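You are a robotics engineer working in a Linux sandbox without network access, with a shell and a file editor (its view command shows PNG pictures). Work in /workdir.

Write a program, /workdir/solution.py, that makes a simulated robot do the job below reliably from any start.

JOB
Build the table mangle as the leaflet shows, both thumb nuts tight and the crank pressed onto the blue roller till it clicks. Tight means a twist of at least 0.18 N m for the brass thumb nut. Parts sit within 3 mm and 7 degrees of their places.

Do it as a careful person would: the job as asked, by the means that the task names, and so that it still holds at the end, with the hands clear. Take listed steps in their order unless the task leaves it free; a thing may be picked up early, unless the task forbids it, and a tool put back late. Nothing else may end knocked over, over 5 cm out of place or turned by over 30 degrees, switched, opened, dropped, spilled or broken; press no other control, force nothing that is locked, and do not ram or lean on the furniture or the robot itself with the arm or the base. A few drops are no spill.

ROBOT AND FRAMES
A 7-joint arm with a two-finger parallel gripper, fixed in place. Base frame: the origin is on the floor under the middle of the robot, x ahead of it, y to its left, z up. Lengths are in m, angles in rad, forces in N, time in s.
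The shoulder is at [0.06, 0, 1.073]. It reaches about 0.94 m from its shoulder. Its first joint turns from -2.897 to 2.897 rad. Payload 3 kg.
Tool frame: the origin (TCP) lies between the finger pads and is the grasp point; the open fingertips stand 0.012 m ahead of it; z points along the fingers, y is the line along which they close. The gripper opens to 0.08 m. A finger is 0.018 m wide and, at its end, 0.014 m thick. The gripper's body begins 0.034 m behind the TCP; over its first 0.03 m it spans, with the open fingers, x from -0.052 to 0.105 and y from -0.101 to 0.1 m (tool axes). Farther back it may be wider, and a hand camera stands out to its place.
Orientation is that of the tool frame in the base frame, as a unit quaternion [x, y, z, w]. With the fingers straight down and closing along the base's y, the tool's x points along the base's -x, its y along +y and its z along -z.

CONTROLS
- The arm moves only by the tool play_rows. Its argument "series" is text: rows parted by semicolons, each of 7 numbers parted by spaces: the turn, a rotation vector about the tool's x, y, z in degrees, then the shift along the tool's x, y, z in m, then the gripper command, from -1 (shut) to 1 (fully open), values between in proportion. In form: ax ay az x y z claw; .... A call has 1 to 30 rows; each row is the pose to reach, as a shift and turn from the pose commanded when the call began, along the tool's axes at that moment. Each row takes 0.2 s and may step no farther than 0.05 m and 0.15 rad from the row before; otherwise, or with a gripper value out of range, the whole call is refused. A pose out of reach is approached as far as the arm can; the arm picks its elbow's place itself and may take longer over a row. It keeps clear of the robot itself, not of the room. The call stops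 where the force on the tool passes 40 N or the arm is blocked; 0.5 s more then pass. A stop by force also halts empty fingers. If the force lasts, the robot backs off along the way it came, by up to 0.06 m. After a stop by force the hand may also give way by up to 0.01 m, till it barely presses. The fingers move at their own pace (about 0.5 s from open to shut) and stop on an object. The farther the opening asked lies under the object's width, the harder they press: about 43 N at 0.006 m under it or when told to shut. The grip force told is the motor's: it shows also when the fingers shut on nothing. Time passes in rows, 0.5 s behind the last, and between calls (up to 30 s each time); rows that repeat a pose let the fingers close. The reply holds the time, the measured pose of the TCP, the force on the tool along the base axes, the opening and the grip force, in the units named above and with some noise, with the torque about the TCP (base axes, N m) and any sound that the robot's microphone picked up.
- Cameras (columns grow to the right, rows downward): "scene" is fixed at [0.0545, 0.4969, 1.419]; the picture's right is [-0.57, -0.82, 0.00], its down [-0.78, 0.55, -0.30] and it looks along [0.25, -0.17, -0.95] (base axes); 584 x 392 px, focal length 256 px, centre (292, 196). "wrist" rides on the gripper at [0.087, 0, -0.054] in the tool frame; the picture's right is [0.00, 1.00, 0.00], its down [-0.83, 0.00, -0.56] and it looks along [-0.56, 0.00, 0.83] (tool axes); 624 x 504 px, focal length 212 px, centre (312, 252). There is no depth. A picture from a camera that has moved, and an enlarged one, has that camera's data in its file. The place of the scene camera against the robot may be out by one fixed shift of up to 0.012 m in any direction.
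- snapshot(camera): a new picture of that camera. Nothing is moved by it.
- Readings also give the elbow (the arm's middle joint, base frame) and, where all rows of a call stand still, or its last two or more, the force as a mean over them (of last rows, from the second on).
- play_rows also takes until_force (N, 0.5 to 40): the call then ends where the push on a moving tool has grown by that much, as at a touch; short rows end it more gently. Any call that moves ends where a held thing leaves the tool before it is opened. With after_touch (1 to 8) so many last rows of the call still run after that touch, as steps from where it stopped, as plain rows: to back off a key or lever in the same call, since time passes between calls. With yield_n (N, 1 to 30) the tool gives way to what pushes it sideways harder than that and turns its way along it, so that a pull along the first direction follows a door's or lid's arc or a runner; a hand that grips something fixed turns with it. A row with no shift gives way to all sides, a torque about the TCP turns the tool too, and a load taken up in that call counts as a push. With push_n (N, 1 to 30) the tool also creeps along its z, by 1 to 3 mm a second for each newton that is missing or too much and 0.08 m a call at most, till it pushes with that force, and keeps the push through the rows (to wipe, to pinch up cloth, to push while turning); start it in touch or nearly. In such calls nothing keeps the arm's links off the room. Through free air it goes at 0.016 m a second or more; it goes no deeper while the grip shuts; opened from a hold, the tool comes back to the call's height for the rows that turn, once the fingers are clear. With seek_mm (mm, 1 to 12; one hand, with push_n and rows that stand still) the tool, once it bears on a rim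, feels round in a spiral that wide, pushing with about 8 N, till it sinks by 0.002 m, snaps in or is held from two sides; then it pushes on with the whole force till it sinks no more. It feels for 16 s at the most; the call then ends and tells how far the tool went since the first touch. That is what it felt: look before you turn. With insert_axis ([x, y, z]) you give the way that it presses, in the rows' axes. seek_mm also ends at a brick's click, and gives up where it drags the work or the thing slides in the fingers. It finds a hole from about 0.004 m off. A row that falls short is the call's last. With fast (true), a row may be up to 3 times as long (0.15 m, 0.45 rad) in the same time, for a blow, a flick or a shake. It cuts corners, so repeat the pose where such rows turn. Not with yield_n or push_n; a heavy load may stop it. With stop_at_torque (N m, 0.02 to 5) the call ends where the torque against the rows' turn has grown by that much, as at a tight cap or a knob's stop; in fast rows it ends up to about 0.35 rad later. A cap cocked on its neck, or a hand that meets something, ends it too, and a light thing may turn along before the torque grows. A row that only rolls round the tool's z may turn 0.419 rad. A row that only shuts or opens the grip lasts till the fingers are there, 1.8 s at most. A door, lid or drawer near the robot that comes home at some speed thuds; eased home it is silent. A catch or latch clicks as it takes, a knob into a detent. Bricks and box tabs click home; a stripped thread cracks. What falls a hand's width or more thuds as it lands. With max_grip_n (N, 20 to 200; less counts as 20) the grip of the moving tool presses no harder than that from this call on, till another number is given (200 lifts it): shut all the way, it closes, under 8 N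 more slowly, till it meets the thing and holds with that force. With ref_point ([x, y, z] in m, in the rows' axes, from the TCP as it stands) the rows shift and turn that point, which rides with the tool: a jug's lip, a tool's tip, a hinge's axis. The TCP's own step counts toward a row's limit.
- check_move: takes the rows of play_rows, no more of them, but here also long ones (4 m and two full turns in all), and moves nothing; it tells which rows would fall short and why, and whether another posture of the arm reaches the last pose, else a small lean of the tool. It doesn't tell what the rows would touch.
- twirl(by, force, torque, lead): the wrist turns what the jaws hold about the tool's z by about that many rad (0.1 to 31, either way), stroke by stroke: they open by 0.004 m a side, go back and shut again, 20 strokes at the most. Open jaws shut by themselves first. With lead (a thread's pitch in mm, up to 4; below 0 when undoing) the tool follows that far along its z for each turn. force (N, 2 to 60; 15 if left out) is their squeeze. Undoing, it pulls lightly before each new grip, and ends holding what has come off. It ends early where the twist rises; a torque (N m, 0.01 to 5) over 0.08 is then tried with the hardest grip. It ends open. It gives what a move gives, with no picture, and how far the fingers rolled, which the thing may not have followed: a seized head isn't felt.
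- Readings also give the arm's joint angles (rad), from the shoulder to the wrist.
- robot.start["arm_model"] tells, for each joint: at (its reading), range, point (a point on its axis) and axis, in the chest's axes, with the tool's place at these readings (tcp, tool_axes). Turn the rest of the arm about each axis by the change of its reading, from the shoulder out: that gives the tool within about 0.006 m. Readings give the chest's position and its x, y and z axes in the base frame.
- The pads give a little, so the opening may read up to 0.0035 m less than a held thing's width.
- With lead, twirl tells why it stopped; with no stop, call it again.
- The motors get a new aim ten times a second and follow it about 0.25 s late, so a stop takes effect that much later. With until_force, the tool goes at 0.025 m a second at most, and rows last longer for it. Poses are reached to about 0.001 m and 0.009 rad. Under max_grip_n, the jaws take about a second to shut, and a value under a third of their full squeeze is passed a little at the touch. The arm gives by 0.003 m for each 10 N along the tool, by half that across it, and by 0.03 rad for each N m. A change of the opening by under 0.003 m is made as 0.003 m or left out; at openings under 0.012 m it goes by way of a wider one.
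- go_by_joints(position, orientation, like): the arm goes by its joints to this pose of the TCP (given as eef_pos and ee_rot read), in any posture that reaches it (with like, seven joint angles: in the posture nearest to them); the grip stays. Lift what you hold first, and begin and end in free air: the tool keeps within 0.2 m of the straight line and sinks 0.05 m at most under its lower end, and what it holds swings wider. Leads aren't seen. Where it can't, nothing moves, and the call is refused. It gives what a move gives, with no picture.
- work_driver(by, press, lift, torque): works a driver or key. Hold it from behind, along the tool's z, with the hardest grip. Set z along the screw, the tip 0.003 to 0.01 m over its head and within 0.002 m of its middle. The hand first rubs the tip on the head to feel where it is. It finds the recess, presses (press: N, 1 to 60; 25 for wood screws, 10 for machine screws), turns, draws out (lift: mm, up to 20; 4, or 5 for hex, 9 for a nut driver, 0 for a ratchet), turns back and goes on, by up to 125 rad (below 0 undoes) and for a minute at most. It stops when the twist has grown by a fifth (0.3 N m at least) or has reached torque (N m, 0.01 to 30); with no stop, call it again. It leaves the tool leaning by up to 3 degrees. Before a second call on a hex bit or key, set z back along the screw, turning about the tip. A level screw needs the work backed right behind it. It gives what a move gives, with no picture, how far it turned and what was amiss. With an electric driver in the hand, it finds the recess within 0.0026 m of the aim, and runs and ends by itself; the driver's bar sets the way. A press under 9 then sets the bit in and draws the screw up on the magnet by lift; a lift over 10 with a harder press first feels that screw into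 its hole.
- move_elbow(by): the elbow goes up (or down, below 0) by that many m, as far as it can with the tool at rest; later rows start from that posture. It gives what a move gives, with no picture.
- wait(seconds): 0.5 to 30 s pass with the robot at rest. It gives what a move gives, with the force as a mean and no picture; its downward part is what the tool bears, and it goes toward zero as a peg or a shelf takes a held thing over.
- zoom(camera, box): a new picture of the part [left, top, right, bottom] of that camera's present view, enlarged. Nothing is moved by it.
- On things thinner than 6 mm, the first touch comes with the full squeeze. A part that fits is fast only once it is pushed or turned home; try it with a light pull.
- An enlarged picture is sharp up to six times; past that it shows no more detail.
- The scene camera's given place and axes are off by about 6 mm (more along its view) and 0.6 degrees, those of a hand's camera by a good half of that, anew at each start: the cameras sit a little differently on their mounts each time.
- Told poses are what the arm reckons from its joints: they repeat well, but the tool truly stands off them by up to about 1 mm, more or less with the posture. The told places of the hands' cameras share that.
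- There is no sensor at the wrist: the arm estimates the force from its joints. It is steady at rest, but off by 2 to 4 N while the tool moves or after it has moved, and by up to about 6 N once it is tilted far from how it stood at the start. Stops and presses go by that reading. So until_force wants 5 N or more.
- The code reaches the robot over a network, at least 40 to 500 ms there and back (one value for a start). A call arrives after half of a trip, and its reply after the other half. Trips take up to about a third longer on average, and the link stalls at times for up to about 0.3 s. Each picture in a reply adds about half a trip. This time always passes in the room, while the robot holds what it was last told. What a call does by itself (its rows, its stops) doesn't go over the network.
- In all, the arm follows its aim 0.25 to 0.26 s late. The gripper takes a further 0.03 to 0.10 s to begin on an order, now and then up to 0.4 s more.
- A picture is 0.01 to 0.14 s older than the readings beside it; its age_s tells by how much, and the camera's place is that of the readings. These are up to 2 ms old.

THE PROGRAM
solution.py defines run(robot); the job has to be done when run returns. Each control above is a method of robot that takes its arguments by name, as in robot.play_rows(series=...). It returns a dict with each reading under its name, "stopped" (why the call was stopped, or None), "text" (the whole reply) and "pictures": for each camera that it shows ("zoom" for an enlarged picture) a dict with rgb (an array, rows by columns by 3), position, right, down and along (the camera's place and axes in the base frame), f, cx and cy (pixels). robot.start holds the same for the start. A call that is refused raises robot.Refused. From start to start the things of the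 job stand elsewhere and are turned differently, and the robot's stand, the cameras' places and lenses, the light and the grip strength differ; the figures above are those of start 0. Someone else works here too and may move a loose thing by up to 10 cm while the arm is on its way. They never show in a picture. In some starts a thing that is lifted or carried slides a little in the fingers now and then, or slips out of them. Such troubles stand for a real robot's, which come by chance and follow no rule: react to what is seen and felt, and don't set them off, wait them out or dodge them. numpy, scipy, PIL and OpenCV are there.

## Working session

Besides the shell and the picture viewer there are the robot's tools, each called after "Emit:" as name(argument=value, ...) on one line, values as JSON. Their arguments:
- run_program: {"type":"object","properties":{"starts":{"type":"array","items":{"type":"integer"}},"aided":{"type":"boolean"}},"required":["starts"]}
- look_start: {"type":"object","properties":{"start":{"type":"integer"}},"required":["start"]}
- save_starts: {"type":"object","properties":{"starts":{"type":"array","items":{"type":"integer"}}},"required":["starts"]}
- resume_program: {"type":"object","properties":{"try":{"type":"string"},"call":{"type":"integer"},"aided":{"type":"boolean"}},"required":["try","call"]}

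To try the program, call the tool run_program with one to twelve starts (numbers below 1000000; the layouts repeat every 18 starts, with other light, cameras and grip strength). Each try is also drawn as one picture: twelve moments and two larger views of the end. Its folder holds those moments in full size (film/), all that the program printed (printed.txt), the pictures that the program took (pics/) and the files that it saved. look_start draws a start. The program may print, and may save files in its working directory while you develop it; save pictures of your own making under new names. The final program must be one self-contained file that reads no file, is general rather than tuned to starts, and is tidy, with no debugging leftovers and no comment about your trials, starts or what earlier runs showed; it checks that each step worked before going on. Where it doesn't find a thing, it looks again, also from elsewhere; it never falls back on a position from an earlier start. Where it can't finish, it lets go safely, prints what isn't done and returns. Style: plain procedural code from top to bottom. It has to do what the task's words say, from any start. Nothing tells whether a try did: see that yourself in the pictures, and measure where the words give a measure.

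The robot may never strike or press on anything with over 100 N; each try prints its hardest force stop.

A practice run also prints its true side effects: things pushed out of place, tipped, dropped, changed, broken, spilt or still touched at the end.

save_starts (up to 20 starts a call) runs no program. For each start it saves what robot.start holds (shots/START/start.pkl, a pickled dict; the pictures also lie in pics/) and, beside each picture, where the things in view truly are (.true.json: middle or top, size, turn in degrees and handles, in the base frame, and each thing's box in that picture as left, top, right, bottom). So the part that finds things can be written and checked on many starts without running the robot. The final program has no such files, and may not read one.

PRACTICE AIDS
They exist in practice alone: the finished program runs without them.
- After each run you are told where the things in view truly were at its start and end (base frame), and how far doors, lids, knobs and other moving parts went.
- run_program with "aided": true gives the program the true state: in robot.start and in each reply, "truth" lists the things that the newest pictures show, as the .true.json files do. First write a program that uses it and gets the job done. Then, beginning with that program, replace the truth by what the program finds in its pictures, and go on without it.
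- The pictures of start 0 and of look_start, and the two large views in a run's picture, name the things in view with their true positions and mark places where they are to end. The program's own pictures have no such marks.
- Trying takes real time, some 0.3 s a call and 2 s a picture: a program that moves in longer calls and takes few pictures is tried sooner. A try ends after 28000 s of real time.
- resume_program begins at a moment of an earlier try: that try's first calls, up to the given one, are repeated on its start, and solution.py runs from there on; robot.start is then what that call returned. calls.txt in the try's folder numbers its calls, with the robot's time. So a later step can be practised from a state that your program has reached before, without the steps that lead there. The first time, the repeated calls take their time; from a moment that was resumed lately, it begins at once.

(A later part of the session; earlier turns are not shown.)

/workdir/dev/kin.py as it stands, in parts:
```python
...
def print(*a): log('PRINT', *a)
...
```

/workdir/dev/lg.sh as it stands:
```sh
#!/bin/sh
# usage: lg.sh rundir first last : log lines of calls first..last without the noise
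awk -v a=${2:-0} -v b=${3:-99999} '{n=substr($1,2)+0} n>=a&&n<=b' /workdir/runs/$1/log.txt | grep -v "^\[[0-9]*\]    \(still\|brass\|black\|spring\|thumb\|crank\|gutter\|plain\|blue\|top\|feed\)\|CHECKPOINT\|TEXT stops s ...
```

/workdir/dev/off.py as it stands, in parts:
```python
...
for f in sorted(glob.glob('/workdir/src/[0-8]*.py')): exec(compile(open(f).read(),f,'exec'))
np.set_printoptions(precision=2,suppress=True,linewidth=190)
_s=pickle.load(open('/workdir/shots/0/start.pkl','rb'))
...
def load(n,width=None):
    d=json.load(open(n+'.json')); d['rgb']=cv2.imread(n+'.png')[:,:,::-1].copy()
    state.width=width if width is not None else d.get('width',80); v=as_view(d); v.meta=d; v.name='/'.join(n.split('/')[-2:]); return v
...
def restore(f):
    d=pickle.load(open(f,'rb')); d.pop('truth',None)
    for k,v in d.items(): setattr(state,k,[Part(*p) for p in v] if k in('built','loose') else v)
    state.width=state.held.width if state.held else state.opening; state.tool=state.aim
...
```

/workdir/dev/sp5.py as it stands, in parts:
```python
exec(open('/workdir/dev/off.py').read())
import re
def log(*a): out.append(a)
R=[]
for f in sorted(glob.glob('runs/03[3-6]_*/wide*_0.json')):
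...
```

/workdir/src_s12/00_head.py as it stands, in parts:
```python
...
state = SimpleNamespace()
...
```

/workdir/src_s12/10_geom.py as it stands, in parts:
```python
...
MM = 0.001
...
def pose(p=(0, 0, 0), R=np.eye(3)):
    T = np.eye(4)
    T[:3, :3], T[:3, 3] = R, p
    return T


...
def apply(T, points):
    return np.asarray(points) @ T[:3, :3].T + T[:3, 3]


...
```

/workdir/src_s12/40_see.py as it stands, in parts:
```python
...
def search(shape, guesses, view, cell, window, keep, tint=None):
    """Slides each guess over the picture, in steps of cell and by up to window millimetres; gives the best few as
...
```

Emit:
run_program(starts=[109,111,112,117,121,122,124,115,108,113,118,120], aided=true)

```text
start 109: the program ran to its end; ended at 1416 s after 646 calls; force stops 0; side effects: none; picture: runs/041_start109/film.png
truly, at the start (base frame, m): table mangle frame middle [0.518, 0.49, 0.808], turned -45.0 degrees; mangle gutter middle [0.458, 0.24, 0.737], turned 46.0 degrees; plain roller middle [0.757, 0.283, 0.748], turned -133.0 degrees; drive roller middle [0.712, 0.222, 0.748], turned -136.0 degrees; brass bearing middle [0.272, 0.624, 0.736], turned -20.0 degrees; black bearing middle [0.371, 0.503, 0.741], turned 81.0 degrees; coil spring middle [0.361, 0.573, 0.741], turned -45.0 degrees; brass bearing middle [0.219, 0.682, 0.736], turned -105.0 degrees; black bearing middle [0.345, 0.373, 0.741], turned 20.0 degrees; coil spring middle [0.154, 0.588, 0.741], turned 74.0 degrees; mangle top bar middle [0.346, 0.693, 0.742], turned -45.0 degrees; feed shelf middle [0.221, 0.47, 0.757], turned 172.0 degrees; brass thumb nut middle [0.103, 0.545, 0.737], turned -159.0 degrees; brass thumb nut middle [0.176, 0.723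, 0.737], turned 80.0 degrees; black roller crank middle [0.3, 0.319, 0.735], turned 143.0 degrees; grey work board middle [0.467, 0.396, 0.732], turned -45.0 degrees
truly, at the end (base frame, m): table mangle frame middle [0.518, 0.49, 0.808], turned -45.0 degrees; plain roller middle [0.524, 0.496, 0.78], turned 45.0 degrees; drive roller middle [0.532, 0.489, 0.818], turned -135.0 degrees; brass bearing middle [0.453, 0.567, 0.766], turned 135.0 degrees; black bearing middle [0.594, 0.425, 0.837], turned 135.0 degrees; brass bearing middle [0.595, 0.425, 0.766], turned -45.0 degrees; black bearing middle [0.454, 0.566, 0.837], turned -45.0 degrees; mangle top bar middle [0.524, 0.497, 0.876], turned 135.0 degrees; feed shelf middle [0.488, 0.459, 0.769], turned 135.0 degrees; brass thumb nut middle [0.468, 0.581, 0.879], turned 95.0 degrees; brass thumb nut middle [0.581, 0.411, 0.879], turned 19.0 degrees; black roller crank middle [0.635, 0.387, 0.789], turned 45.0 degrees; grey work board middle [0.467, 0.396, 0.732], turned -45.0 degrees; mangle leaflet middle [0.647, 0.624, 0.853], turned -46.0 degrees
The mangle is built.

start 111: the program ran to its end; ended at 1466 s after 825 calls; force stops 0; side effects: none; picture: runs/041_start111/film.png
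truly, at the start (base frame, m): table mangle frame middle [0.491, 0.515, 0.808], turned -44.0 degrees; mangle gutter middle [0.352, 0.359, 0.737], turned 11.0 degrees; plain roller middle [0.731, 0.31, 0.748], turned -132.0 degrees; drive roller middle [0.687, 0.248, 0.748], turned -136.0 degrees; brass bearing middle [0.287, 0.526, 0.736], turned -123.0 degrees; black bearing middle [0.288, 0.452, 0.741], turned 23.0 degrees; coil spring middle [0.332, 0.596, 0.741], turned -44.0 degrees; brass bearing middle [0.268, 0.6, 0.736], turned -3.0 degrees; black bearing middle [0.164, 0.458, 0.741], turned 76.0 degrees; coil spring middle [0.231, 0.545, 0.741], turned 175.0 degrees; mangle top bar middle [0.316, 0.716, 0.742], turned -44.0 degrees; feed shelf middle [0.095, 0.562, 0.757], turned 157.0 degrees; brass thumb nut middle [0.149, 0.667, 0.737], turned -179.0 degrees; brass thumb nut middle [0.153, 0.731, 0.737], turned -170.0 degrees; black roller crank middle [0.611, 0.23, 0.739], turned -56.0 degrees
truly, at the end (base frame, m): table mangle frame middle [0.491, 0.514, 0.808], turned -44.0 degrees; mangle gutter middle [0.498, 0.52, 0.749], turned -44.0 degrees; plain roller middle [0.497, 0.52, 0.78], turned 46.0 degrees; drive roller middle [0.506, 0.513, 0.818], turned -134.0 degrees; brass bearing middle [0.426, 0.592, 0.766], turned 136.0 degrees; black bearing middle [0.425, 0.591, 0.837], turned -44.0 degrees; coil spring middle [0.424, 0.589, 0.851], turned -11.0 degrees; brass bearing middle [0.569, 0.451, 0.766], turned -44.0 degrees; black bearing middle [0.568, 0.451, 0.837], turned 136.0 degrees; mangle top bar middle [0.497, 0.521, 0.876], turned 136.0 degrees; feed shelf middle [0.461, 0.484, 0.769], turned -45.0 degrees; brass thumb nut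 middle [0.44, 0.605, 0.879], turned 4.0 degrees; brass thumb nut middle [0.555, 0.437, 0.879], turned 129.0 degrees; black roller crank middle [0.609, 0.412, 0.79], turned 46.0 degrees; grey work board middle [0.44, 0.42, 0.732], turned -44.0 degrees; mangle leaflet middle [0.725, 0.569, 0.853], turned -49.0 degrees
Trying again: the top bar did not go in.
Trying again: the top bar did not go in.
Trying again: the top bar did not go in.
The mangle is built.

start 112: the program ran to its end; ended at 1534 s after 654 calls; force stops 0; side effects: none; picture: runs/041_start112/film.png
truly, at the start (base frame, m): table mangle frame middle [0.342, 0.525, 0.808], turned -45.0 degrees; mangle gutter middle [0.219, 0.403, 0.737], turned -45.0 degrees; plain roller middle [0.58, 0.318, 0.748], turned -133.0 degrees; drive roller middle [0.535, 0.257, 0.748], turned -137.0 degrees; brass bearing middle [0.168, 0.317, 0.736], turned -53.0 degrees; black bearing middle [-0.046, 0.552, 0.741], turned 113.0 degrees; coil spring middle [0.184, 0.608, 0.741], turned -45.0 degrees; brass bearing middle [0.134, 0.525, 0.736], turned -39.0 degrees; black bearing middle [-0.068, 0.694, 0.741], turned 109.0 degrees; coil spring middle [0.003, 0.479, 0.741], turned 11.0 degrees; mangle top bar middle [0.17, 0.728, 0.742], turned -45.0 degrees; feed shelf middle [0.1, 0.415, 0.757], turned -36.0 degrees; brass thumb nut middle [0.054, 0.563, 0.737], turned -52.0 degrees; brass thumb nut middle [-0.057, 0.616, 0.737], turned -64.0 degrees; black roller crank middle [0.448, 0.264, 0.739], turned 146.0 degrees; grey work board middle [0.29, 0.431, 0.732], turned -45.0 degrees
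truly, at the end (base frame, m): table mangle frame middle [0.342, 0.525, 0.808], turned -45.0 degrees; mangle gutter middle [0.35, 0.531, 0.749], turned 135.0 degrees; plain roller middle [0.348, 0.532, 0.78], turned 45.0 degrees; drive roller middle [0.357, 0.524, 0.818], turned -135.0 degrees; brass bearing middle [0.277, 0.603, 0.766], turned 135.0 degrees; black bearing middle [0.277, 0.602, 0.837], turned 135.0 degrees; brass bearing middle [0.419, 0.462, 0.766], turned -45.0 degrees; black bearing middle [0.418, 0.461, 0.837], turned 135.0 degrees; mangle top bar middle [0.348, 0.532, 0.876], turned -45.0 degrees; feed shelf middle [0.312, 0.495, 0.769], turned -45.0 degrees; brass thumb nut middle [0.292, 0.617, 0.879], turned -121.0 degrees; brass thumb nut middle [0.405, 0.447, 0.879], turned -53.0 degrees; black roller crank middle [0.46, 0.422, 0.79], turned 46.0 degrees; grey work board middle [0.29, 0.431, 0.732], turned -45.0 degrees
The mangle is built.

start 117: the program ran to its end; ended at 1303 s after 614 calls; force stops 0; side effects: none; picture: runs/041_start117/film.png
truly, at the start (base frame, m): table mangle frame middle [0.521, 0.412, 0.808], turned -44.0 degrees; mangle gutter middle [0.4, 0.289, 0.737], turned -44.0 degrees; plain roller middle [0.762, 0.208, 0.748], turned -133.0 degrees; drive roller middle [0.717, 0.146, 0.748], turned -136.0 degrees; brass bearing middle [0.366, 0.237, 0.736], turned 31.0 degrees; black bearing middle [0.201, 0.682, 0.739], turned 91.0 degrees; coil spring middle [0.363, 0.494, 0.741], turned -44.0 degrees; brass bearing middle [0.247, 0.461, 0.736], turned -63.0 degrees; black bearing middle [0.174, 0.518, 0.741], turned -43.0 degrees; coil spring middle [0.269, 0.589, 0.741],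 turned 98.0 degrees; mangle top bar middle [0.348, 0.614, 0.742], turned -44.0 degrees; feed shelf middle [0.129, 0.471, 0.757], turned -35.0 degrees; brass thumb nut middle [0.124, 0.589, 0.737], turned -46.0 degrees; brass thumb nut middle [0.385, 0.391, 0.737], turned 89.0 degrees; black roller crank middle [0.577, 0.222, 0.739], turned 135.0 degrees; grey work board middle [0.471, 0.318, 0.732], turned -44.0 degrees
truly, at the end (base frame, m): table mangle frame middle [0.521, 0.412, 0.808], turned -44.0 degrees; mangle gutter middle [0.527, 0.419, 0.749], turned -45.0 degrees; plain roller middle [0.527, 0.418, 0.78], turned 46.0 degrees; drive roller middle [0.537, 0.41, 0.818], turned -134.0 degrees; brass bearing middle [0.455, 0.489, 0.766], turned -45.0 degrees; black bearing middle [0.598, 0.349, 0.837], turned 136.0 degrees; brass bearing middle [0.599, 0.349, 0.766], turned -45.0 degrees; black bearing middle [0.456, 0.488, 0.837], turned -44.0 degrees; mangle top bar middle [0.528, 0.418, 0.876], turned 135.0 degrees; feed shelf middle [0.491, 0.381, 0.769], turned -45.0 degrees; brass thumb nut middle [0.585, 0.334, 0.879], turned -152.0 degrees; brass thumb nut middle [0.47, 0.503, 0.879], turned 45.0 degrees; black roller crank middle [0.641, 0.31, 0.789], turned 46.0 degrees; grey work board middle [0.471, 0.318, 0.732], turned -44.0 degrees; mangle leaflet middle [0.672, 0.561, 0.853], turned -53.0 degrees
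The mangle is built.

start 121: the program ran to its end; ended at 1406 s after 661 calls; force stops 0; side effects: none; picture: runs/041_start121/film.png
truly, at the start (base frame, m): table mangle frame middle [0.448, 0.561, 0.808], turned -45.0 degrees; mangle gutter middle [0.368, 0.385, 0.737], turned 143.0 degrees; plain roller middle [0.686, 0.354, 0.748], turned -133.0 degrees; drive roller middle [0.641, 0.292, 0.748], turned -137.0 degrees; brass bearing middle [0.448, 0.426, 0.736], turned -62.0 degrees; black bearing middle [0.24, 0.522, 0.741], turned 99.0 degrees; coil spring middle [0.29, 0.643, 0.741], turned -45.0 degrees; brass bearing middle [0.194, 0.74, 0.736], turned 59.0 degrees; black bearing middle [0.115, 0.53, 0.741], turned 52.0 degrees; coil spring middle [0.337, 0.537, 0.741], turned 96.0 degrees; mangle top bar middle [0.276, 0.764, 0.742], turned -45.0 degrees; feed shelf middle [0.059, 0.649, 0.757], turned -25.0 degrees; brass thumb nut middle [0.199, 0.461, 0.737], turned 171.0 degrees; brass thumb nut middle [0.14, 0.796, 0.737], turned 67.0 degrees; black roller crank middle [0.301, 0.356, 0.739], turned -42.0 degrees
truly, at the end (base frame, m): table mangle frame middle [0.448, 0.561, 0.808], turned -45.0 degrees; mangle gutter middle [0.453, 0.569, 0.749], turned -45.0 degrees; plain roller middle [0.454, 0.567, 0.78], turned 45.0 degrees; drive roller middle [0.462, 0.56, 0.818], turned -135.0 degrees; brass bearing middle [0.383, 0.639, 0.766], turned 135.0 degrees; black bearing middle [0.383, 0.638, 0.837], turned 135.0 degrees; brass bearing middle [0.525, 0.497, 0.766], turned 135.0 degrees; black bearing middle [0.524, 0.497, 0.837], turned 135.0 degrees; mangle top bar middle [0.454, 0.569, 0.876], turned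 135.0 degrees; feed shelf middle [0.418, 0.531, 0.769], turned -45.0 degrees; brass thumb nut middle [0.398, 0.653, 0.879], turned 129.0 degrees; brass thumb nut middle [0.511, 0.483, 0.879], turned -4.0 degrees; black roller crank middle [0.566, 0.459, 0.79], turned 45.0 degrees; grey work board middle [0.396, 0.467, 0.732], turned -45.0 degrees; mangle leaflet middle [0.587, 0.736, 0.853], turned -54.0 degrees
The mangle is built.

start 122: the program ran to its end; ended at 1333 s after 645 calls; force stops 0; side effects: none; picture: runs/041_start122/film.png
truly, at the start (base frame, m): table mangle frame middle [0.373, 0.483, 0.808], turned -44.0 degrees; mangle gutter middle [0.252, 0.359, 0.737], turned -44.0 degrees; plain roller middle [0.614, 0.278, 0.748], turned -132.0 degrees; drive roller middle [0.569, 0.216, 0.748], turned -136.0 degrees; brass bearing middle [0.212, 0.315, 0.736], turned 78.0 degrees; black bearing middle [-0.038, 0.566, 0.741], turned -94.0 degrees; coil spring middle [0.215, 0.564, 0.741], turned -44.0 degrees; brass bearing middle [-0.049, 0.636, 0.736], turned 178.0 degrees; black bearing middle [0.053, 0.53, 0.741], turned -113.0 degrees; coil spring middle [-0.013, 0.494, 0.741], turned 167.0 degrees; mangle top bar middle [0.2, 0.684, 0.742], turned -44.0 degrees; feed shelf middle [0.103, 0.398, 0.757], turned -54.0 degrees; brass thumb nut middle [0.04, 0.715, 0.737], turned -19.0 degrees; brass thumb nut middle [0.083, 0.694, 0.737], turned -44.0 degrees; black roller crank middle [0.353, 0.361, 0.739], turned -45.0 degrees; grey work board middle [0.323, 0.388, 0.732], turned -44.0 degrees
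truly, at the end (base frame, m): table mangle frame middle [0.373, 0.483, 0.808], turned -45.0 degrees; mangle gutter middle [0.379, 0.489, 0.749], turned 135.0 degrees; plain roller middle [0.38, 0.488, 0.78], turned 45.0 degrees; drive roller middle [0.389, 0.481, 0.818], turned -135.0 degrees; brass bearing middle [0.308, 0.56, 0.766], turned -45.0 degrees; black bearing middle [0.45, 0.419, 0.837], turned -45.0 degrees; brass bearing middle [0.451, 0.418, 0.766], turned 135.0 degrees; black bearing middle [0.308, 0.559, 0.837], turned 135.0 degrees; mangle top bar middle [0.38, 0.489, 0.876], turned 135.0 degrees; feed shelf middle [0.344, 0.452, 0.769], turned 136.0 degrees; brass thumb nut middle [0.437, 0.405, 0.879], turned -91.0 degrees; brass thumb nut middle [0.322, 0.574, 0.879], turned -77.0 degrees; black roller crank middle [0.492, 0.38, 0.79], turned 46.0 degrees; grey work board middle [0.323, 0.388, 0.732], turned -44.0 degrees; mangle leaflet middle [0.554, 0.642, 0.853], turned -49.0 degrees
The mangle is built.

start 124: the program ran to its end; ended at 1513 s after 675 calls; force stops 0; side effects: none; picture: runs/041_start124/film.png
truly, at the start (base frame, m): table mangle frame middle [0.518, 0.419, 0.808], turned -45.0 degrees; mangle gutter middle [0.438, 0.344, 0.737], turned -45.0 degrees; plain roller middle [0.757, 0.212, 0.748], turned -134.0 degrees; drive roller middle [0.712, 0.151, 0.748], turned -137.0 degrees; brass bearing middle [0.2, 0.336, 0.732], turned -150.0 degrees; black bearing middle [0.277, 0.574, 0.741], turned -178.0 degrees; coil spring middle [0.361, 0.502, 0.741], turned -45.0 degrees; brass bearing middle [0.269, 0.495, 0.736], turned -40.0 degrees; black bearing middle [0.334, 0.36, 0.741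], turned 57.0 degrees; coil spring middle [0.286, 0.383, 0.741], turned 163.0 degrees; mangle top bar middle [0.346, 0.622, 0.742], turned -45.0 degrees; feed shelf middle [0.162, 0.465, 0.757], turned -9.0 degrees; brass thumb nut middle [0.298, 0.31, 0.737], turned 69.0 degrees; brass thumb nut middle [0.102, 0.604, 0.732], turned 37.0 degrees; black roller crank middle [0.546, 0.069, 0.739], turned 34.0 degrees; grey work board middle [0.467, 0.325, 0.732], turned -45.0 degrees
truly, at the end (base frame, m): table mangle frame middle [0.518, 0.419, 0.808], turned -45.0 degrees; mangle gutter middle [0.524, 0.425, 0.749], turned 135.0 degrees; plain roller middle [0.524, 0.425, 0.78], turned 45.0 degrees; drive roller middle [0.533, 0.417, 0.818], turned -135.0 degrees; black bearing middle [0.594, 0.355, 0.837], turned 135.0 degrees; coil spring middle [0.592, 0.354, 0.851], turned 11.0 degrees; black bearing middle [0.454, 0.495, 0.837], turned -45.0 degrees; mangle top bar middle [0.524, 0.425, 0.876], turned 135.0 degrees; feed shelf middle [0.487, 0.389, 0.769], turned -45.0 degrees; brass thumb nut middle [0.468, 0.51, 0.879], turned 44.0 degrees; brass thumb nut middle [0.581, 0.34, 0.879], turned -20.0 degrees; black roller crank middle [0.636, 0.315, 0.79], turned 46.0 degrees; grey work board middle [0.467, 0.325, 0.732], turned -45.0 degrees; mangle leaflet middle [0.632, 0.642, 0.853], turned -34.0 degrees
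The mangle is built.

start 115: the program ran to its end; ended at 684 s after 484 calls; force stops 8, the hardest at 52 N; side effects: none; picture: runs/041_start115/film.png
truly, at the start (base frame, m): table mangle frame middle [0.663, -0.001, 0.808], turned -91.0 degrees; mangle gutter middle [0.49, 0.002, 0.737], turned -91.0 degrees; plain roller middle [0.68, -0.316, 0.748], turned -179.0 degrees; drive roller middle [0.605, -0.327, 0.748], turned 177.0 degrees; brass bearing middle [0.489, 0.314, 0.736], turned -149.0 degrees; black bearing middle [0.573, 0.303, 0.741], turned -174.0 degrees; coil spring middle [0.613, 0.17, 0.741], turned -91.0 degrees; brass bearing middle [0.416, -0.032, 0.736], turned 89.0 degrees; black bearing middle [0.527, 0.134, 0.741], turned 66.0 degrees; coil spring middle [0.446, 0.379, 0.741], turned -155.0 degrees; mangle top bar middle [0.731, 0.244, 0.742], turned -91.0 degrees; feed shelf middle [0.496, 0.232, 0.757], turned 179.0 degrees; brass thumb nut middle [0.614, 0.367, 0.737], turned 87.0 degrees; brass thumb nut middle [0.415, 0.105, 0.737], turned -57.0 degrees; black roller crank middle [0.477, -0.264, 0.739], turned -3.0 degrees; grey work board middle [0.559, -0.029, 0.732], turned -91.0 degrees
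truly, at the end (base frame, m): table mangle frame middle [0.665, -0.009, 0.808], turned -92.0 degrees; mangle gutter middle [0.49, -0.129, 0.737], turned 0.0 degrees; plain roller middle [0.68, -0.316, 0.748], turned -180.0 degrees; drive roller middle [0.605, -0.327, 0.748], turned 177.0 degrees; brass bearing middle [0.489, 0.314, 0.736], turned -149.0 degrees; black bearing middle [0.573, 0.303, 0.741], turned -174.0 degrees; coil spring middle [0.613, 0.17, 0.741], turned -91.0 degrees; brass bearing middle [0.416, -0.032, 0.736], turned 89.0 degrees; black bearing middle [0.527, 0.134, 0.741], turned 66.0 degrees; coil spring middle [0.446, 0.379, 0.741], turned -155.0 degrees; mangle top bar middle [0.731, 0.244, 0.742], turned -91.0 degrees; feed shelf middle [0.496, 0.232, 0.757], turned 179.0 degrees; brass thumb nut middle [0.614, 0.367, 0.737], turned 87.0 degrees; brass thumb nut middle [0.415, 0.105, 0.737], turned -57.0 degrees; black roller crank middle [0.477, -0.264, 0.739], turned -3.0 degrees; grey work board middle [0.56, -0.03, 0.732], turned -91.0 degrees
Trying again: the gutter did not go in.
Trying again: the gutter did not go in.
Trying again: the gutter did not go in.
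Trying again: the gutter did not go in.
Trying again: the gutter did not go in.
Trying again: the gutter did not go in.
Trying again: the gutter did not go in.
Trying again: the gutter did not go in.
Not done: the gutter could not be fitted; still to be fitted: gutter, brass bearing, brass bearing, plain roller, blue roller, black bearing, black bearing, spring, spring, top bar, thumb nut, thumb nut, crank, feed shelf.

start 108: the program ran to its end; ended at 1632 s after 709 calls; force stops 0; side effects: none; picture: runs/041_start108/film.png
truly, at the start (base frame, m): table mangle frame middle [0.483, 0.525, 0.808], turned -45.0 degrees; mangle gutter middle [0.407, 0.332, 0.737], turned -172.0 degrees; plain roller middle [0.721, 0.318, 0.748], turned -133.0 degrees; drive roller middle [0.676, 0.257, 0.748], turned -137.0 degrees; brass bearing middle [0.231, 0.585, 0.736], turned 159.0 degrees; black bearing middle [0.153, 0.683, 0.745], turned 179.0 degrees; coil spring middle [0.325, 0.608, 0.741], turned -45.0 degrees; brass bearing middle [0.226, 0.409, 0.736], turned 44.0 degrees; black bearing middle [0.124, 0.734, 0.741], turned 31.0 degrees; coil spring middle [0.081, 0.653, 0.741], turned 24.0 degrees; mangle top bar middle [0.298, 0.759, 0.742], turned -39.0 degrees; feed shelf middle [0.148, 0.559, 0.757], turned -45.0 degrees; brass thumb nut middle [0.069, 0.711, 0.73], turned 50.0 degrees; brass thumb nut middle [0.302, 0.552, 0.737], turned -6.0 degrees; black roller crank middle [0.508, 0.134, 0.74], turned -172.0 degrees; grey work board middle [0.431, 0.431, 0.732], turned -45.0 degrees
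truly, at the end (base frame, m): table mangle frame middle [0.483, 0.525, 0.808], turned -45.0 degrees; mangle gutter middle [0.49, 0.532, 0.749], turned 135.0 degrees; plain roller middle [0.489, 0.531, 0.78], turned 45.0 degrees; drive roller middle [0.498, 0.523, 0.818], turned -135.0 degrees; brass bearing middle [0.56, 0.46, 0.766], turned 135.0 degrees; black bearing middle [0.418, 0.602, 0.837], turned 135.0 degrees; brass bearing middle [0.418, 0.603, 0.766], turned -45.0 degrees; black bearing middle [0.56, 0.46, 0.837], turned -45.0 degrees; mangle top bar middle [0.49, 0.532, 0.876], turned -45.0 degrees; feed shelf middle [0.453, 0.495, 0.769], turned -45.0 degrees; brass thumb nut middle [0.546, 0.447, 0.879], turned -49.0 degrees; brass thumb nut middle [0.433, 0.616, 0.879], turned -32.0 degrees; black roller crank middle [0.602, 0.422, 0.79], turned 45.0 degrees; grey work board middle [0.431, 0.431, 0.732], turned -45.0 degrees
Trying again: the thumb nut has slipped out of the fingers.
Trying again: the thumb nut is no longer where it was.
The mangle is built.

start 113: the program ran to its end; ended at 1896 s after 898 calls; force stops 0; side effects: none; picture: runs/041_start113/film.png
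truly, at the start (base frame, m): table mangle frame middle [0.491, 0.517, 0.808], turned -45.0 degrees; mangle gutter middle [0.418, 0.294, 0.737], turned 16.0 degrees; plain roller middle [0.728, 0.308, 0.748], turned -134.0 degrees; drive roller middle [0.683, 0.247, 0.748], turned -137.0 degrees; brass bearing middle [0.206, 0.446, 0.736], turned 26.0 degrees; black bearing middle [0.134, 0.469, 0.736], turned -106.0 degrees; coil spring middle [0.333, 0.6, 0.741], turned -45.0 degrees; brass bearing middle [0.28, 0.488, 0.736], turned -155.0 degrees; black bearing middle [0.068, 0.54, 0.738], turned 178.0 degrees; coil spring middle [0.118, 0.721, 0.741], turned 150.0 degrees; mangle top bar middle [0.32, 0.721, 0.742], turned -45.0 degrees; feed shelf middle [0.1, 0.61, 0.757], turned -52.0 degrees; brass thumb nut middle [0.26, 0.609, 0.737], turned -25.0 degrees; brass thumb nut middle [0.27, 0.67, 0.737], turned 22.0 degrees; black roller crank middle [0.58, 0.145, 0.739], turned -169.0 degrees; grey work board middle [0.439, 0.423, 0.732], turned -45.0 degrees
truly, at the end (base frame, m): table mangle frame middle [0.491, 0.517, 0.808], turned -45.0 degrees; mangle gutter middle [0.497, 0.524, 0.749], turned -45.0 degrees; plain roller middle [0.496, 0.523, 0.78], turned 45.0 degrees; drive roller middle [0.505, 0.515, 0.818], turned -135.0 degrees; brass bearing middle [0.568, 0.452, 0.766], turned 135.0 degrees; black bearing middle [0.567, 0.452, 0.837], turned -45.0 degrees; brass bearing middle [0.426, 0.594, 0.766], turned 134.0 degrees; black bearing middle [0.426, 0.593, 0.837], turned 135.0 degrees; mangle top bar middle [0.497, 0.524, 0.876], turned 135.0 degrees; feed shelf middle [0.46, 0.486, 0.769], turned -45.0 degrees; brass thumb nut middle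 [0.441, 0.608, 0.879], turned -57.0 degrees; brass thumb nut middle [0.553, 0.438, 0.879], turned -7.0 degrees; black roller crank middle [0.607, 0.413, 0.789], turned -136.0 degrees; grey work board middle [0.439, 0.423, 0.732], turned -45.0 degrees; mangle leaflet middle [0.672, 0.607, 0.853], turned -43.0 degrees
Trying again: the brass bearing has slipped out of the fingers.
Trying again: the brass bearing has slipped out of the fingers.
Trying again: the black bearing has slipped out of the fingers.
Trying again: the spring has slipped out of the fingers.
Trying again: the spring did not go in.
Trying again: the spring did not go in.
The mangle is built.

start 118: the program ran to its end; ended at 1387 s after 675 calls; force stops 0; side effects: none; picture: runs/041_start118/film.png
truly, at the start (base frame, m): table mangle frame middle [0.49, 0.52, 0.808], turned -46.0 degrees; mangle gutter middle [0.443, 0.246, 0.737], turned -32.0 degrees; plain roller middle [0.725, 0.309, 0.748], turned -134.0 degrees; drive roller middle [0.679, 0.249, 0.748], turned -138.0 degrees; brass bearing middle [0.226, 0.584, 0.736], turned -69.0 degrees; black bearing middle [0.294, 0.59, 0.741], turned 31.0 degrees; coil spring middle [0.334, 0.605, 0.741], turned -46.0 degrees; brass bearing middle [0.134, 0.667, 0.736], turned -31.0 degrees; black bearing middle [0.052, 0.544, 0.732], turned 54.0 degrees; coil spring middle [0.377, 0.474, 0.741], turned 9.0 degrees; mangle top bar middle [0.331, 0.707, 0.742], turned 125.0 degrees; feed shelf middle [0.156, 0.558, 0.757], turned -46.0 degrees; brass thumb nut middle [0.23, 0.453, 0.737], turned 138.0 degrees; brass thumb nut middle [0.357, 0.515, 0.737], turned -76.0 degrees; black roller crank middle [0.498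, 0.337, 0.739], turned -123.0 degrees; grey work board middle [0.437, 0.427, 0.732], turned -46.0 degrees
truly, at the end (base frame, m): table mangle frame middle [0.489, 0.519, 0.808], turned -46.0 degrees; mangle gutter middle [0.496, 0.525, 0.749], turned -46.0 degrees; plain roller middle [0.495, 0.525, 0.78], turned 44.0 degrees; drive roller middle [0.503, 0.517, 0.818], turned -135.0 degrees; brass bearing middle [0.425, 0.598, 0.766], turned 135.0 degrees; black bearing middle [0.425, 0.596, 0.837], turned -46.0 degrees; brass bearing middle [0.566, 0.454, 0.766], turned 134.0 degrees; black bearing middle [0.564, 0.454, 0.837], turned 134.0 degrees; mangle top bar middle [0.496, 0.525, 0.876], turned -46.0 degrees; feed shelf middle [0.458, 0.489, 0.769], turned -46.0 degrees; brass thumb nut middle [0.551, 0.44, 0.879], turned 22.0 degrees; brass thumb nut middle [0.44, 0.611, 0.879], turned -128.0 degrees; black roller crank middle [0.606, 0.415, 0.79], turned 45.0 degrees; grey work board middle [0.437, 0.427, 0.732], turned -46.0 degrees; mangle leaflet middle [0.647, 0.687, 0.853], turned -39.0 degrees
The mangle is built.

start 120: the program ran to its end; ended at 1729 s after 734 calls; force stops 0; side effects: none; picture: runs/041_start120/film.png
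truly, at the start (base frame, m): table mangle frame middle [0.518, 0.49, 0.808], turned -45.0 degrees; mangle gutter middle [0.481, 0.233, 0.737], turned -164.0 degrees; plain roller middle [0.757, 0.283, 0.748], turned -134.0 degrees; drive roller middle [0.712, 0.222, 0.748], turned -137.0 degrees; brass bearing middle [0.371, 0.298, 0.736], turned -141.0 degrees; black bearing middle [0.343, 0.397, 0.741], turned -7.0 degrees; coil spring middle [0.361, 0.573, 0.741], turned -45.0 degrees; brass bearing middle [0.171, 0.61, 0.736], turned 12.0 degrees; black bearing middle [0.213, 0.388, 0.737], turned 146.0 degrees; coil spring middle [0.23, 0.696, 0.741], turned 116.0 degrees; mangle top bar middle [0.346, 0.693, 0.742], turned -45.0 degrees; feed shelf middle [0.145, 0.5, 0.757], turned -45.0 degrees; brass thumb nut middle [0.278, 0.366, 0.737], turned -159.0 degrees; brass thumb nut middle [0.102, 0.673, 0.732], turned 50.0 degrees; black roller crank middle [0.639, 0.119, 0.739], turned -146.0 degrees
truly, at the end (base frame, m): table mangle frame middle [0.518, 0.49, 0.808], turned -45.0 degrees; mangle gutter middle [0.524, 0.497, 0.749], turned 135.0 degrees; plain roller middle [0.524, 0.496, 0.78], turned 45.0 degrees; drive roller middle [0.533, 0.489, 0.818], turned -135.0 degrees; brass bearing middle [0.454, 0.568, 0.766], turned 135.0 degrees; black bearing middle [0.454, 0.566, 0.837], turned -45.0 degrees; brass bearing middle [0.596, 0.425, 0.766], turned -45.0 degrees; black bearing middle [0.594, 0.426, 0.837], turned 135.0 degrees; mangle top bar middle [0.525, 0.497, 0.876], turned 135.0 degrees; feed shelf middle [0.488, 0.46, 0.769], turned -45.0 degrees; brass thumb nut middle [0.468, 0.581, 0.879], turned -172.0 degrees; brass thumb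 nut middle [0.581, 0.412, 0.879], turned -5.0 degrees; black roller crank middle [0.636, 0.387, 0.789], turned 45.0 degrees; grey work board middle [0.467, 0.396, 0.732], turned -45.0 degrees; mangle leaflet middle [0.642, 0.678, 0.853], turned -34.0 degrees
Trying again: the hand has no room to put the gutter in as it holds it.
Trying again: the hand has no room to put the gutter in as it holds it.
Trying again: the hand has no room to put the plain roller in as it holds it.
Trying again: the hand has no room to put the plain roller in as it holds it.
The mangle is built.
```

```bash
cd /workdir; sh dev/lg.sh 041_start115 1 135 220
```

```text
[2] overview -0.4066941816236014 0 0.8366961469900781
[12] calibrated [0.83 0.8  0.75 0.66 0.79] chi 48 [-0.1  2.  -8.6  0.4  0.1  0.6]
[12] calibrated [0.83 0.78 0.75 0.66 0.79] chi 42 [-0.1  2.  -8.6  0.4  0.1  0.6]
[12] leaflet 0.88 [151.4 -54.3  -8.9   0.    0.   -8.5] [ 51.66 152.32  -9.01]
[12] ===== 0 gutter
[18] frame in survey 0.85 [-0.6 -0.7 -0.9 -0.   0.  -0.1]
[18]    large gutter 0.98 [   1. -182.    7.]
[18]    large feed shelf 0.95 [-230. -181.   28.]
[18]    large top bar 0.95 [-245.   53.   13.]
[18]    large plain roller 0.88 [316.  12.  19.]
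[18]    large blue roller 0.83 [327. -63.  18.]
[18] survey, large done; missing ['brass bearing', 'brass bearing', 'black bearing', 'black bearing', 'spring', 'spring', 'thumb nut', 'thumb nut', 'crank']
[18] spot [ 258. -186.    8.] len 103 area 2845 [] ['brass bearing', 'black bearing', 'spring', 'thumb nut', 'crank']
[22] match crank 0.82 [ 266. -191.   10.] lean 0 truth crank T89 [ 1.1  0.  -1.1]
[22] spot [-102. -259.    8.] len 39 area 1533 [] ['brass bearing', 'black bearing', 'spring', 'thumb nut']
[26] match thumb nut 0.95 [-103. -260.    9.] lean 0 truth thumb nut T0 [0.4 1.8 0. ]
[26] spot [  35. -255.    8.] len 35 area 1348 [] ['brass bearing', 'black bearing', 'spring', 'thumb nut']
[30] match brass bearing 0.89 [  34. -255.    8.] lean 0 truth brass bearing T0 [ 1.8  1.1 -0.2]
[30] spot [-130. -149.    8.] len 36 area 1211 [] ['black bearing', 'spring']
[34] match black bearing 0.95 [-134. -148.   13.] lean 0 truth black bearing T0 [ 1.1  1.9 -0.1]
[34] spot [-313. -190.    8.] len 34 area 1151 [] ['brass bearing', 'black bearing', 'spring', 'thumb nut']
[38] match brass bearing 0.88 [-314. -189.    8.] lean 0 truth brass bearing T0 [ 0.9  2.1 -0.1]
[38] spot [-367.  -66.    8.] len 36 area 990 [] ['black bearing', 'spring', 'thumb nut']
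[42] match thumb nut 0.95 [-369.  -65.    9.] lean 0 truth thumb nut T0 [ 1.   2.  -0.7]
[42] spot [-380. -234.    8.] len 34 area 869 [] ['black bearing', 'spring']
[46] match spring 0.90 [-378. -233.   12.] lean 0 truth spring T0 [ 0.5  2.4 -1.1]
[46] spot [-304. -105.    8.] len 34 area 770 [] ['black bearing', 'spring']
[50] match black bearing 0.94 [-305. -105.   12.] lean 0 truth black bearing T0 [ 1.   2.8 -1.2]
[50] spot [-262. -264.    8.] len 35 area 187 [] ['spring']
[54] match None 0.50 [-262. -264.    8.] None truth brass bearing T0 [-75.1 -48.7  -0.1]
[54] spot [-169.  -63.    8.] len 30 area 149 [] ['spring']
[58] match spring 0.95 [-171.  -62.   12.] lean 0 truth spring T0 [ 1.1  1.2 -1.1]
[58] survey done; missing []
[62] match gutter 0.91 [  -1. -182.    8.] lean 0 truth gutter T0 [ 1.4  0.7 -1.6]
[66] match feed shelf 0.76 [-231. -180.   28.] lean 0 truth feed shelf T0 [ 0.9  1.2 -1.7]
[66] grip gutter [47.  0. 20.] [0. 1. 0.] tilt 8 69.4
[68] hover fit 0.85 [-1.2 -0.9 -0.7  0.2 -0.2 -0.1]
[70] feel 30.0 left -0.3 F [ 1.   0.  -0.9] None [-1.2 -0.2 -0.3  0.1 -0.1  0.2]
[71] gripped w 55.1 of 55.4 F [ 1.6 -0.2 -0.8] [-0.3  1.  -0.3 -0.1 -0.1  0.2]
[72] swung 0.67/0.67 [-0.2 -0.9 -0.3 -0.   0.3  0.5]
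[72] in hand 0.67/0.86 w 55.1 [-0.2 -0.9 -0.3 -0.   0.3  0.5] [ 0.9 -0.1 -2.5  0.2  0.1  0. ]
[73] seat room 1.6
[75] swung 0.79/0.77 [ 0.3  0.   1.3 -0.   1.3  0.1]
[75] in hand 0.79/0.89 w 55.1 [ 0.   0.   0.  -0.   0.   0.1] [-3.   0.  -1.4 -0.2 -3.8  0.1]
[76] frame here 0.80 [-0.2 -1.1  0.1  0.   0.   0.1]
[84] feel 75.0 left -0.1 F [ 0.1  0.5 -1.4] None [-0.   0.1  0.4  0.   0.  -0. ]
[85] frame here 0.86 [-0.1 -1.7  0.   0.2  0.1 -0. ]
[88]    TEXT stopped in row 3: the force on the tool passed its limit at 40 N (the readings are from after the stop); the commanded pose is now the measured one
[88] feel 26.3 left 3.7 F [ 0.5 -0.5  0.4] STOP [ 0.1  0.6  3.7 -0.3  0.   0.1]
[89] feel 3.7 left 3.7 F [-1.  -2.1  6.5] None [ 0.1  0.6  3.7 -0.3 -0.1  0.1]
[92] feel 8.7 left 3.8 F [-1.4  1.   6.7] None [-1.1  0.1  3.8 -0.3  0.   0.1]
[92] feel 0.0 left 3.8 F [-1.4  1.   6.7] None [-1.1  0.1  3.8 -0.3  0.   0.1]
[95] feel 8.8 left 3.6 F [ 0.5 -2.2  0.4] STOP [-0.9  0.1  3.6 -0.3  0.   0.1]
[96] feel 3.6 left 3.6 F [-3.6 -2.   9.4] None [-0.9  0.1  3.6 -0.3  0.   0.1]
[99] feel 8.6 left 3.8 F [ 3.2 -1.4  8.5] None [-1.2  1.   3.8 -0.3  0.   0.1]
[99] feel 0.0 left 3.8 F [ 3.2 -1.4  8.5] None [-1.2  1.   3.8 -0.3  0.   0.1]
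[102] feel 8.8 left 3.8 F [ 1.4 -1.3  0.5] STOP [-0.5  0.8  3.8 -0.3  0.   0.1]
[103] feel 3.8 left 3.8 F [ 1.4 -1.7  0.7] STOP [-0.4  0.8  3.8 -0.3  0.   0.1]
[106] feel 8.8 left 3.8 F [ 1.7 -0.1  0.5] STOP [-1.1  0.7  3.8 -0.3  0.   0.1]
[107] feel 3.8 left 3.8 F [-1.5 -0.3  8.3] None [-1.1  0.8  3.8 -0.3  0.   0.1]
[110] feel 8.8 left 7.6 F [1.7 0.7 0. ] STOP [-0.7  1.6  7.6  0.1  0.   0. ]
[111] feel 7.6 left 7.6 F [ 1.3 -1.8  0.1] STOP [-0.6  1.2  7.6  0.1 -0.1  0.2]
[112] TROUBLE the gutter did not go in
[115] whole frame 0.83 [-0.3 -0.1  0.2 -0.  -0.   0.3]
[115] seat room 1.6
[118] swung 0.84/0.82 [ 0.3  0.   1.3 -0.   1.4  0.1]
[118] in hand 0.84/0.90 w 55.1 [-0.   0.  -0.  -0.   0.1  0.1] [-2.3 -0.   0.  -0.  -1.8  0.1]
[119] frame here 0.77 [-0.2 -0.9  0.2  0.1  0.1  0. ]
[127] feel 75.0 left -0.0 F [ 1.2 -0.9 -1. ] None [ 0.6  0.   0.2  0.1  0.1 -0.2]
[128] frame here 0.86 [-0.  -1.8 -0.   0.2  0.1 -0. ]
[131] feel 25.6 left 4.2 F [-1.2 -1.5  7.9] None [ 0.8 -0.2  4.2 -0.1  0.1 -0.3]
[131] feel 0.0 left 4.2 F [-1.2 -1.5  7.9] None [ 0.8 -0.2  4.2 -0.1  0.1 -0.3]
[134] feel 9.2 left 4.2 F [-0.8  0.2  5.9] None [ 0.2  0.5  4.2 -0.1  0.1 -0. ]
[134] feel 0.0 left 4.2 F [-0.8  0.2  5.9] None [ 0.2  0.5  4.2 -0.1  0.1 -0. ]
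```

```bash
cd /workdir; grep -h "calibrated" runs/0[34][0-9]_*/log.txt | awk 'NR%2==0' | sed 's/.*chi/chi/' | tr '\n' ';' | cut -c1-2500; echo; cat > /tmp/c1.py <<'EOF'
exec(open('/workdir/dev/off.py').read())
import re
R='/workdir/runs/041_start115'
def tool(call):
    l=[l for l in open(R+'/replies.txt') if l.startswith('%d '%call)][0]
    g=lambda k: np.array(json.loads(re.search(k+r': (\[.*?\])',l).group(1)))
    return pose(g('eef_pos'),Rotation.from_quat(g('ee_rot')).as_matrix())
d=pickle.load(open(R+'/cp112.pkl','rb')); restore(R+'/cp112.pkl')
print('frame belief',state.frame[:3,3], [ (t['centre'],t['yaw']) for t in d['truth'] if 'frame' in t['n']])
g=[t for t in d['truth'] if t['n']=='gutter'][0]; print(g['centre'],g['call'],g['tilt'],g.get('size'))
T=tool(84); print('believed centre',apply(T@state.held.T,np.array([0,0,.008])),'tool',T[:3,3])
for c in 70,71,84,89,111: print(c,tool(c)[:3,3], (tool(c)[2,3]-.729)/MM)
EOF
python /tmp/c1.py | sed 's/  */ /g'; sed -i 's/precision=2/precision=4/' /tmp/c1.py; python - <<'EOF'
s=open('/tmp/c1.py').read().replace("import re\n","import re\nnp.set_printoptions(precision=4)\n")
exec(s)
EOF
```

```text
chi 9 [ 0.  -1.7 -2.2 -0.2 -0.2  0. ];chi 15 [ 3.1 -1.3 -4.7  0.1  0.3  0.1];chi 36 [ 2.9  0.8 -4.5  0.2 -0.2 -0.1];chi 13 [ 1.7  2.3 -0.7 -0.5  0.1  0.1];chi 24 [-2.  -1.1 -8.6  0.3 -0.1  0.2];chi 23 [-1.6  1.1 -1.9  0.  -0.3  0.1];chi 17 [ 3.7 -1.8 -3.8  0.  -0.3 -0.1];chi 29 [ 0.7  0.1 -1.5  0.2  0.1  0.4];chi 11 [-3.4  1.5 -4.   0.  -0.2  0.3];chi 16 [-1.4  0.2 -0.9 -0.3 -0.4  0.7];chi 11 [ 1.7  1.7  5.8 -0.1 -0.2 -0.1];chi 12 [-0.7  1.8 -3.9  0.3  0.1 -0.3];chi 11 [ 3.  -1.2  6.6 -0.  -0.4 -0.1];chi 11 [ 2.   0.1  4.2  0.4 -0.1 -0.2];chi 13 [-3.3  1.5 -4.   0.  -0.2  0.3];chi 6 [ 1.7  1.7  5.8 -0.1 -0.1 -0.1];chi 9 [-0.7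  1.8 -4.   0.3  0.1 -0.2];chi 11 [ 3.  -1.2  6.6 -0.  -0.4 -0.1];chi 2 [ 0.4  0.8 -0.1 -0.1 -0.   0. ];chi 9 [ 0.1 -3.2  1.2  0.   0.   0.4];chi 6 [ 1.8  3.3 -4.2 -0.   0.   0.1];chi 9 [ 3.2 -2.8  3.9 -0.1 -0.1  0.5];chi 9 [-0.8  0.8  2.8 -0.1  0.4  0.4];chi 9 [-1.7  2.2  1.6  0.1  0.  -0. ];chi 10 [-4.1 -0.6  0.6  0.   0.   0. ];chi 18 [ 0.4 -0.3 -4.3  0.2  0.  -0.1];chi 10 [ 0.5 -2.2  0.  -0.2 -0.   0. ];chi 22 [ 3.9  0.6 -7.8  0.2 -0.1  0.1];chi 8 [-4.   1.3  6.1 -0.3  0.2 -0.1];chi 42 [-0.1  2.  -8.6  0.4  0.1  0.6];chi 12 [-1.8  3.1 -3.7  0.  -0.2  0.2];chi 8 [-1.3  4.1  4.2  0.3 -0.1  0.3];chi 7 [ 0.1 -0.8  3.6 -0.  -0.3 -0.6];chi 6 [-1.6  0.   0.1  0.  -0.   0.3];chi 14 [-3.  -0.7  0.1  0.1  0.1  0.1];chi 8 [ 0.5 -0.9  2.   0.1  0.2  0. ];

frame belief [ 0.67 -0. 0.73] [([0.663, -0.001, 0.808], -91.0)]
[0.675, 0.0, 0.76] 112 0 [0.184, 0.056, 0.016]
believed centre [ 0.67 -0. 0.78] tool [0.67 0.05 0.78]
70 [0.49 0.05 0.75] 18.299999999999983
71 [0.49 0.05 0.75] 18.299999999999983
84 [0.67 0.05 0.78] 55.00000000000005
89 [0.67 0.05 0.76] 32.3
111 [0.68 0.05 0.77] 36.20000000000001
frame belief [ 0.6733 -0.0011  0.7279] [([0.663, -0.001, 0.808], -91.0)]
[0.675, 0.0, 0.76] 112 0 [0.184, 0.056, 0.016]
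believed centre [ 0.6723 -0.0008  0.7754] tool [0.6731 0.0466 0.784 ]
70 [0.4909 0.0499 0.7473] 18.299999999999983
71 [0.4908 0.0497 0.7473] 18.299999999999983
84 [0.6731 0.0466 0.784 ] 55.00000000000005
89 [0.6732 0.0465 0.7613] 32.3
111 [0.6756 0.0471 0.7652] 36.20000000000001
```

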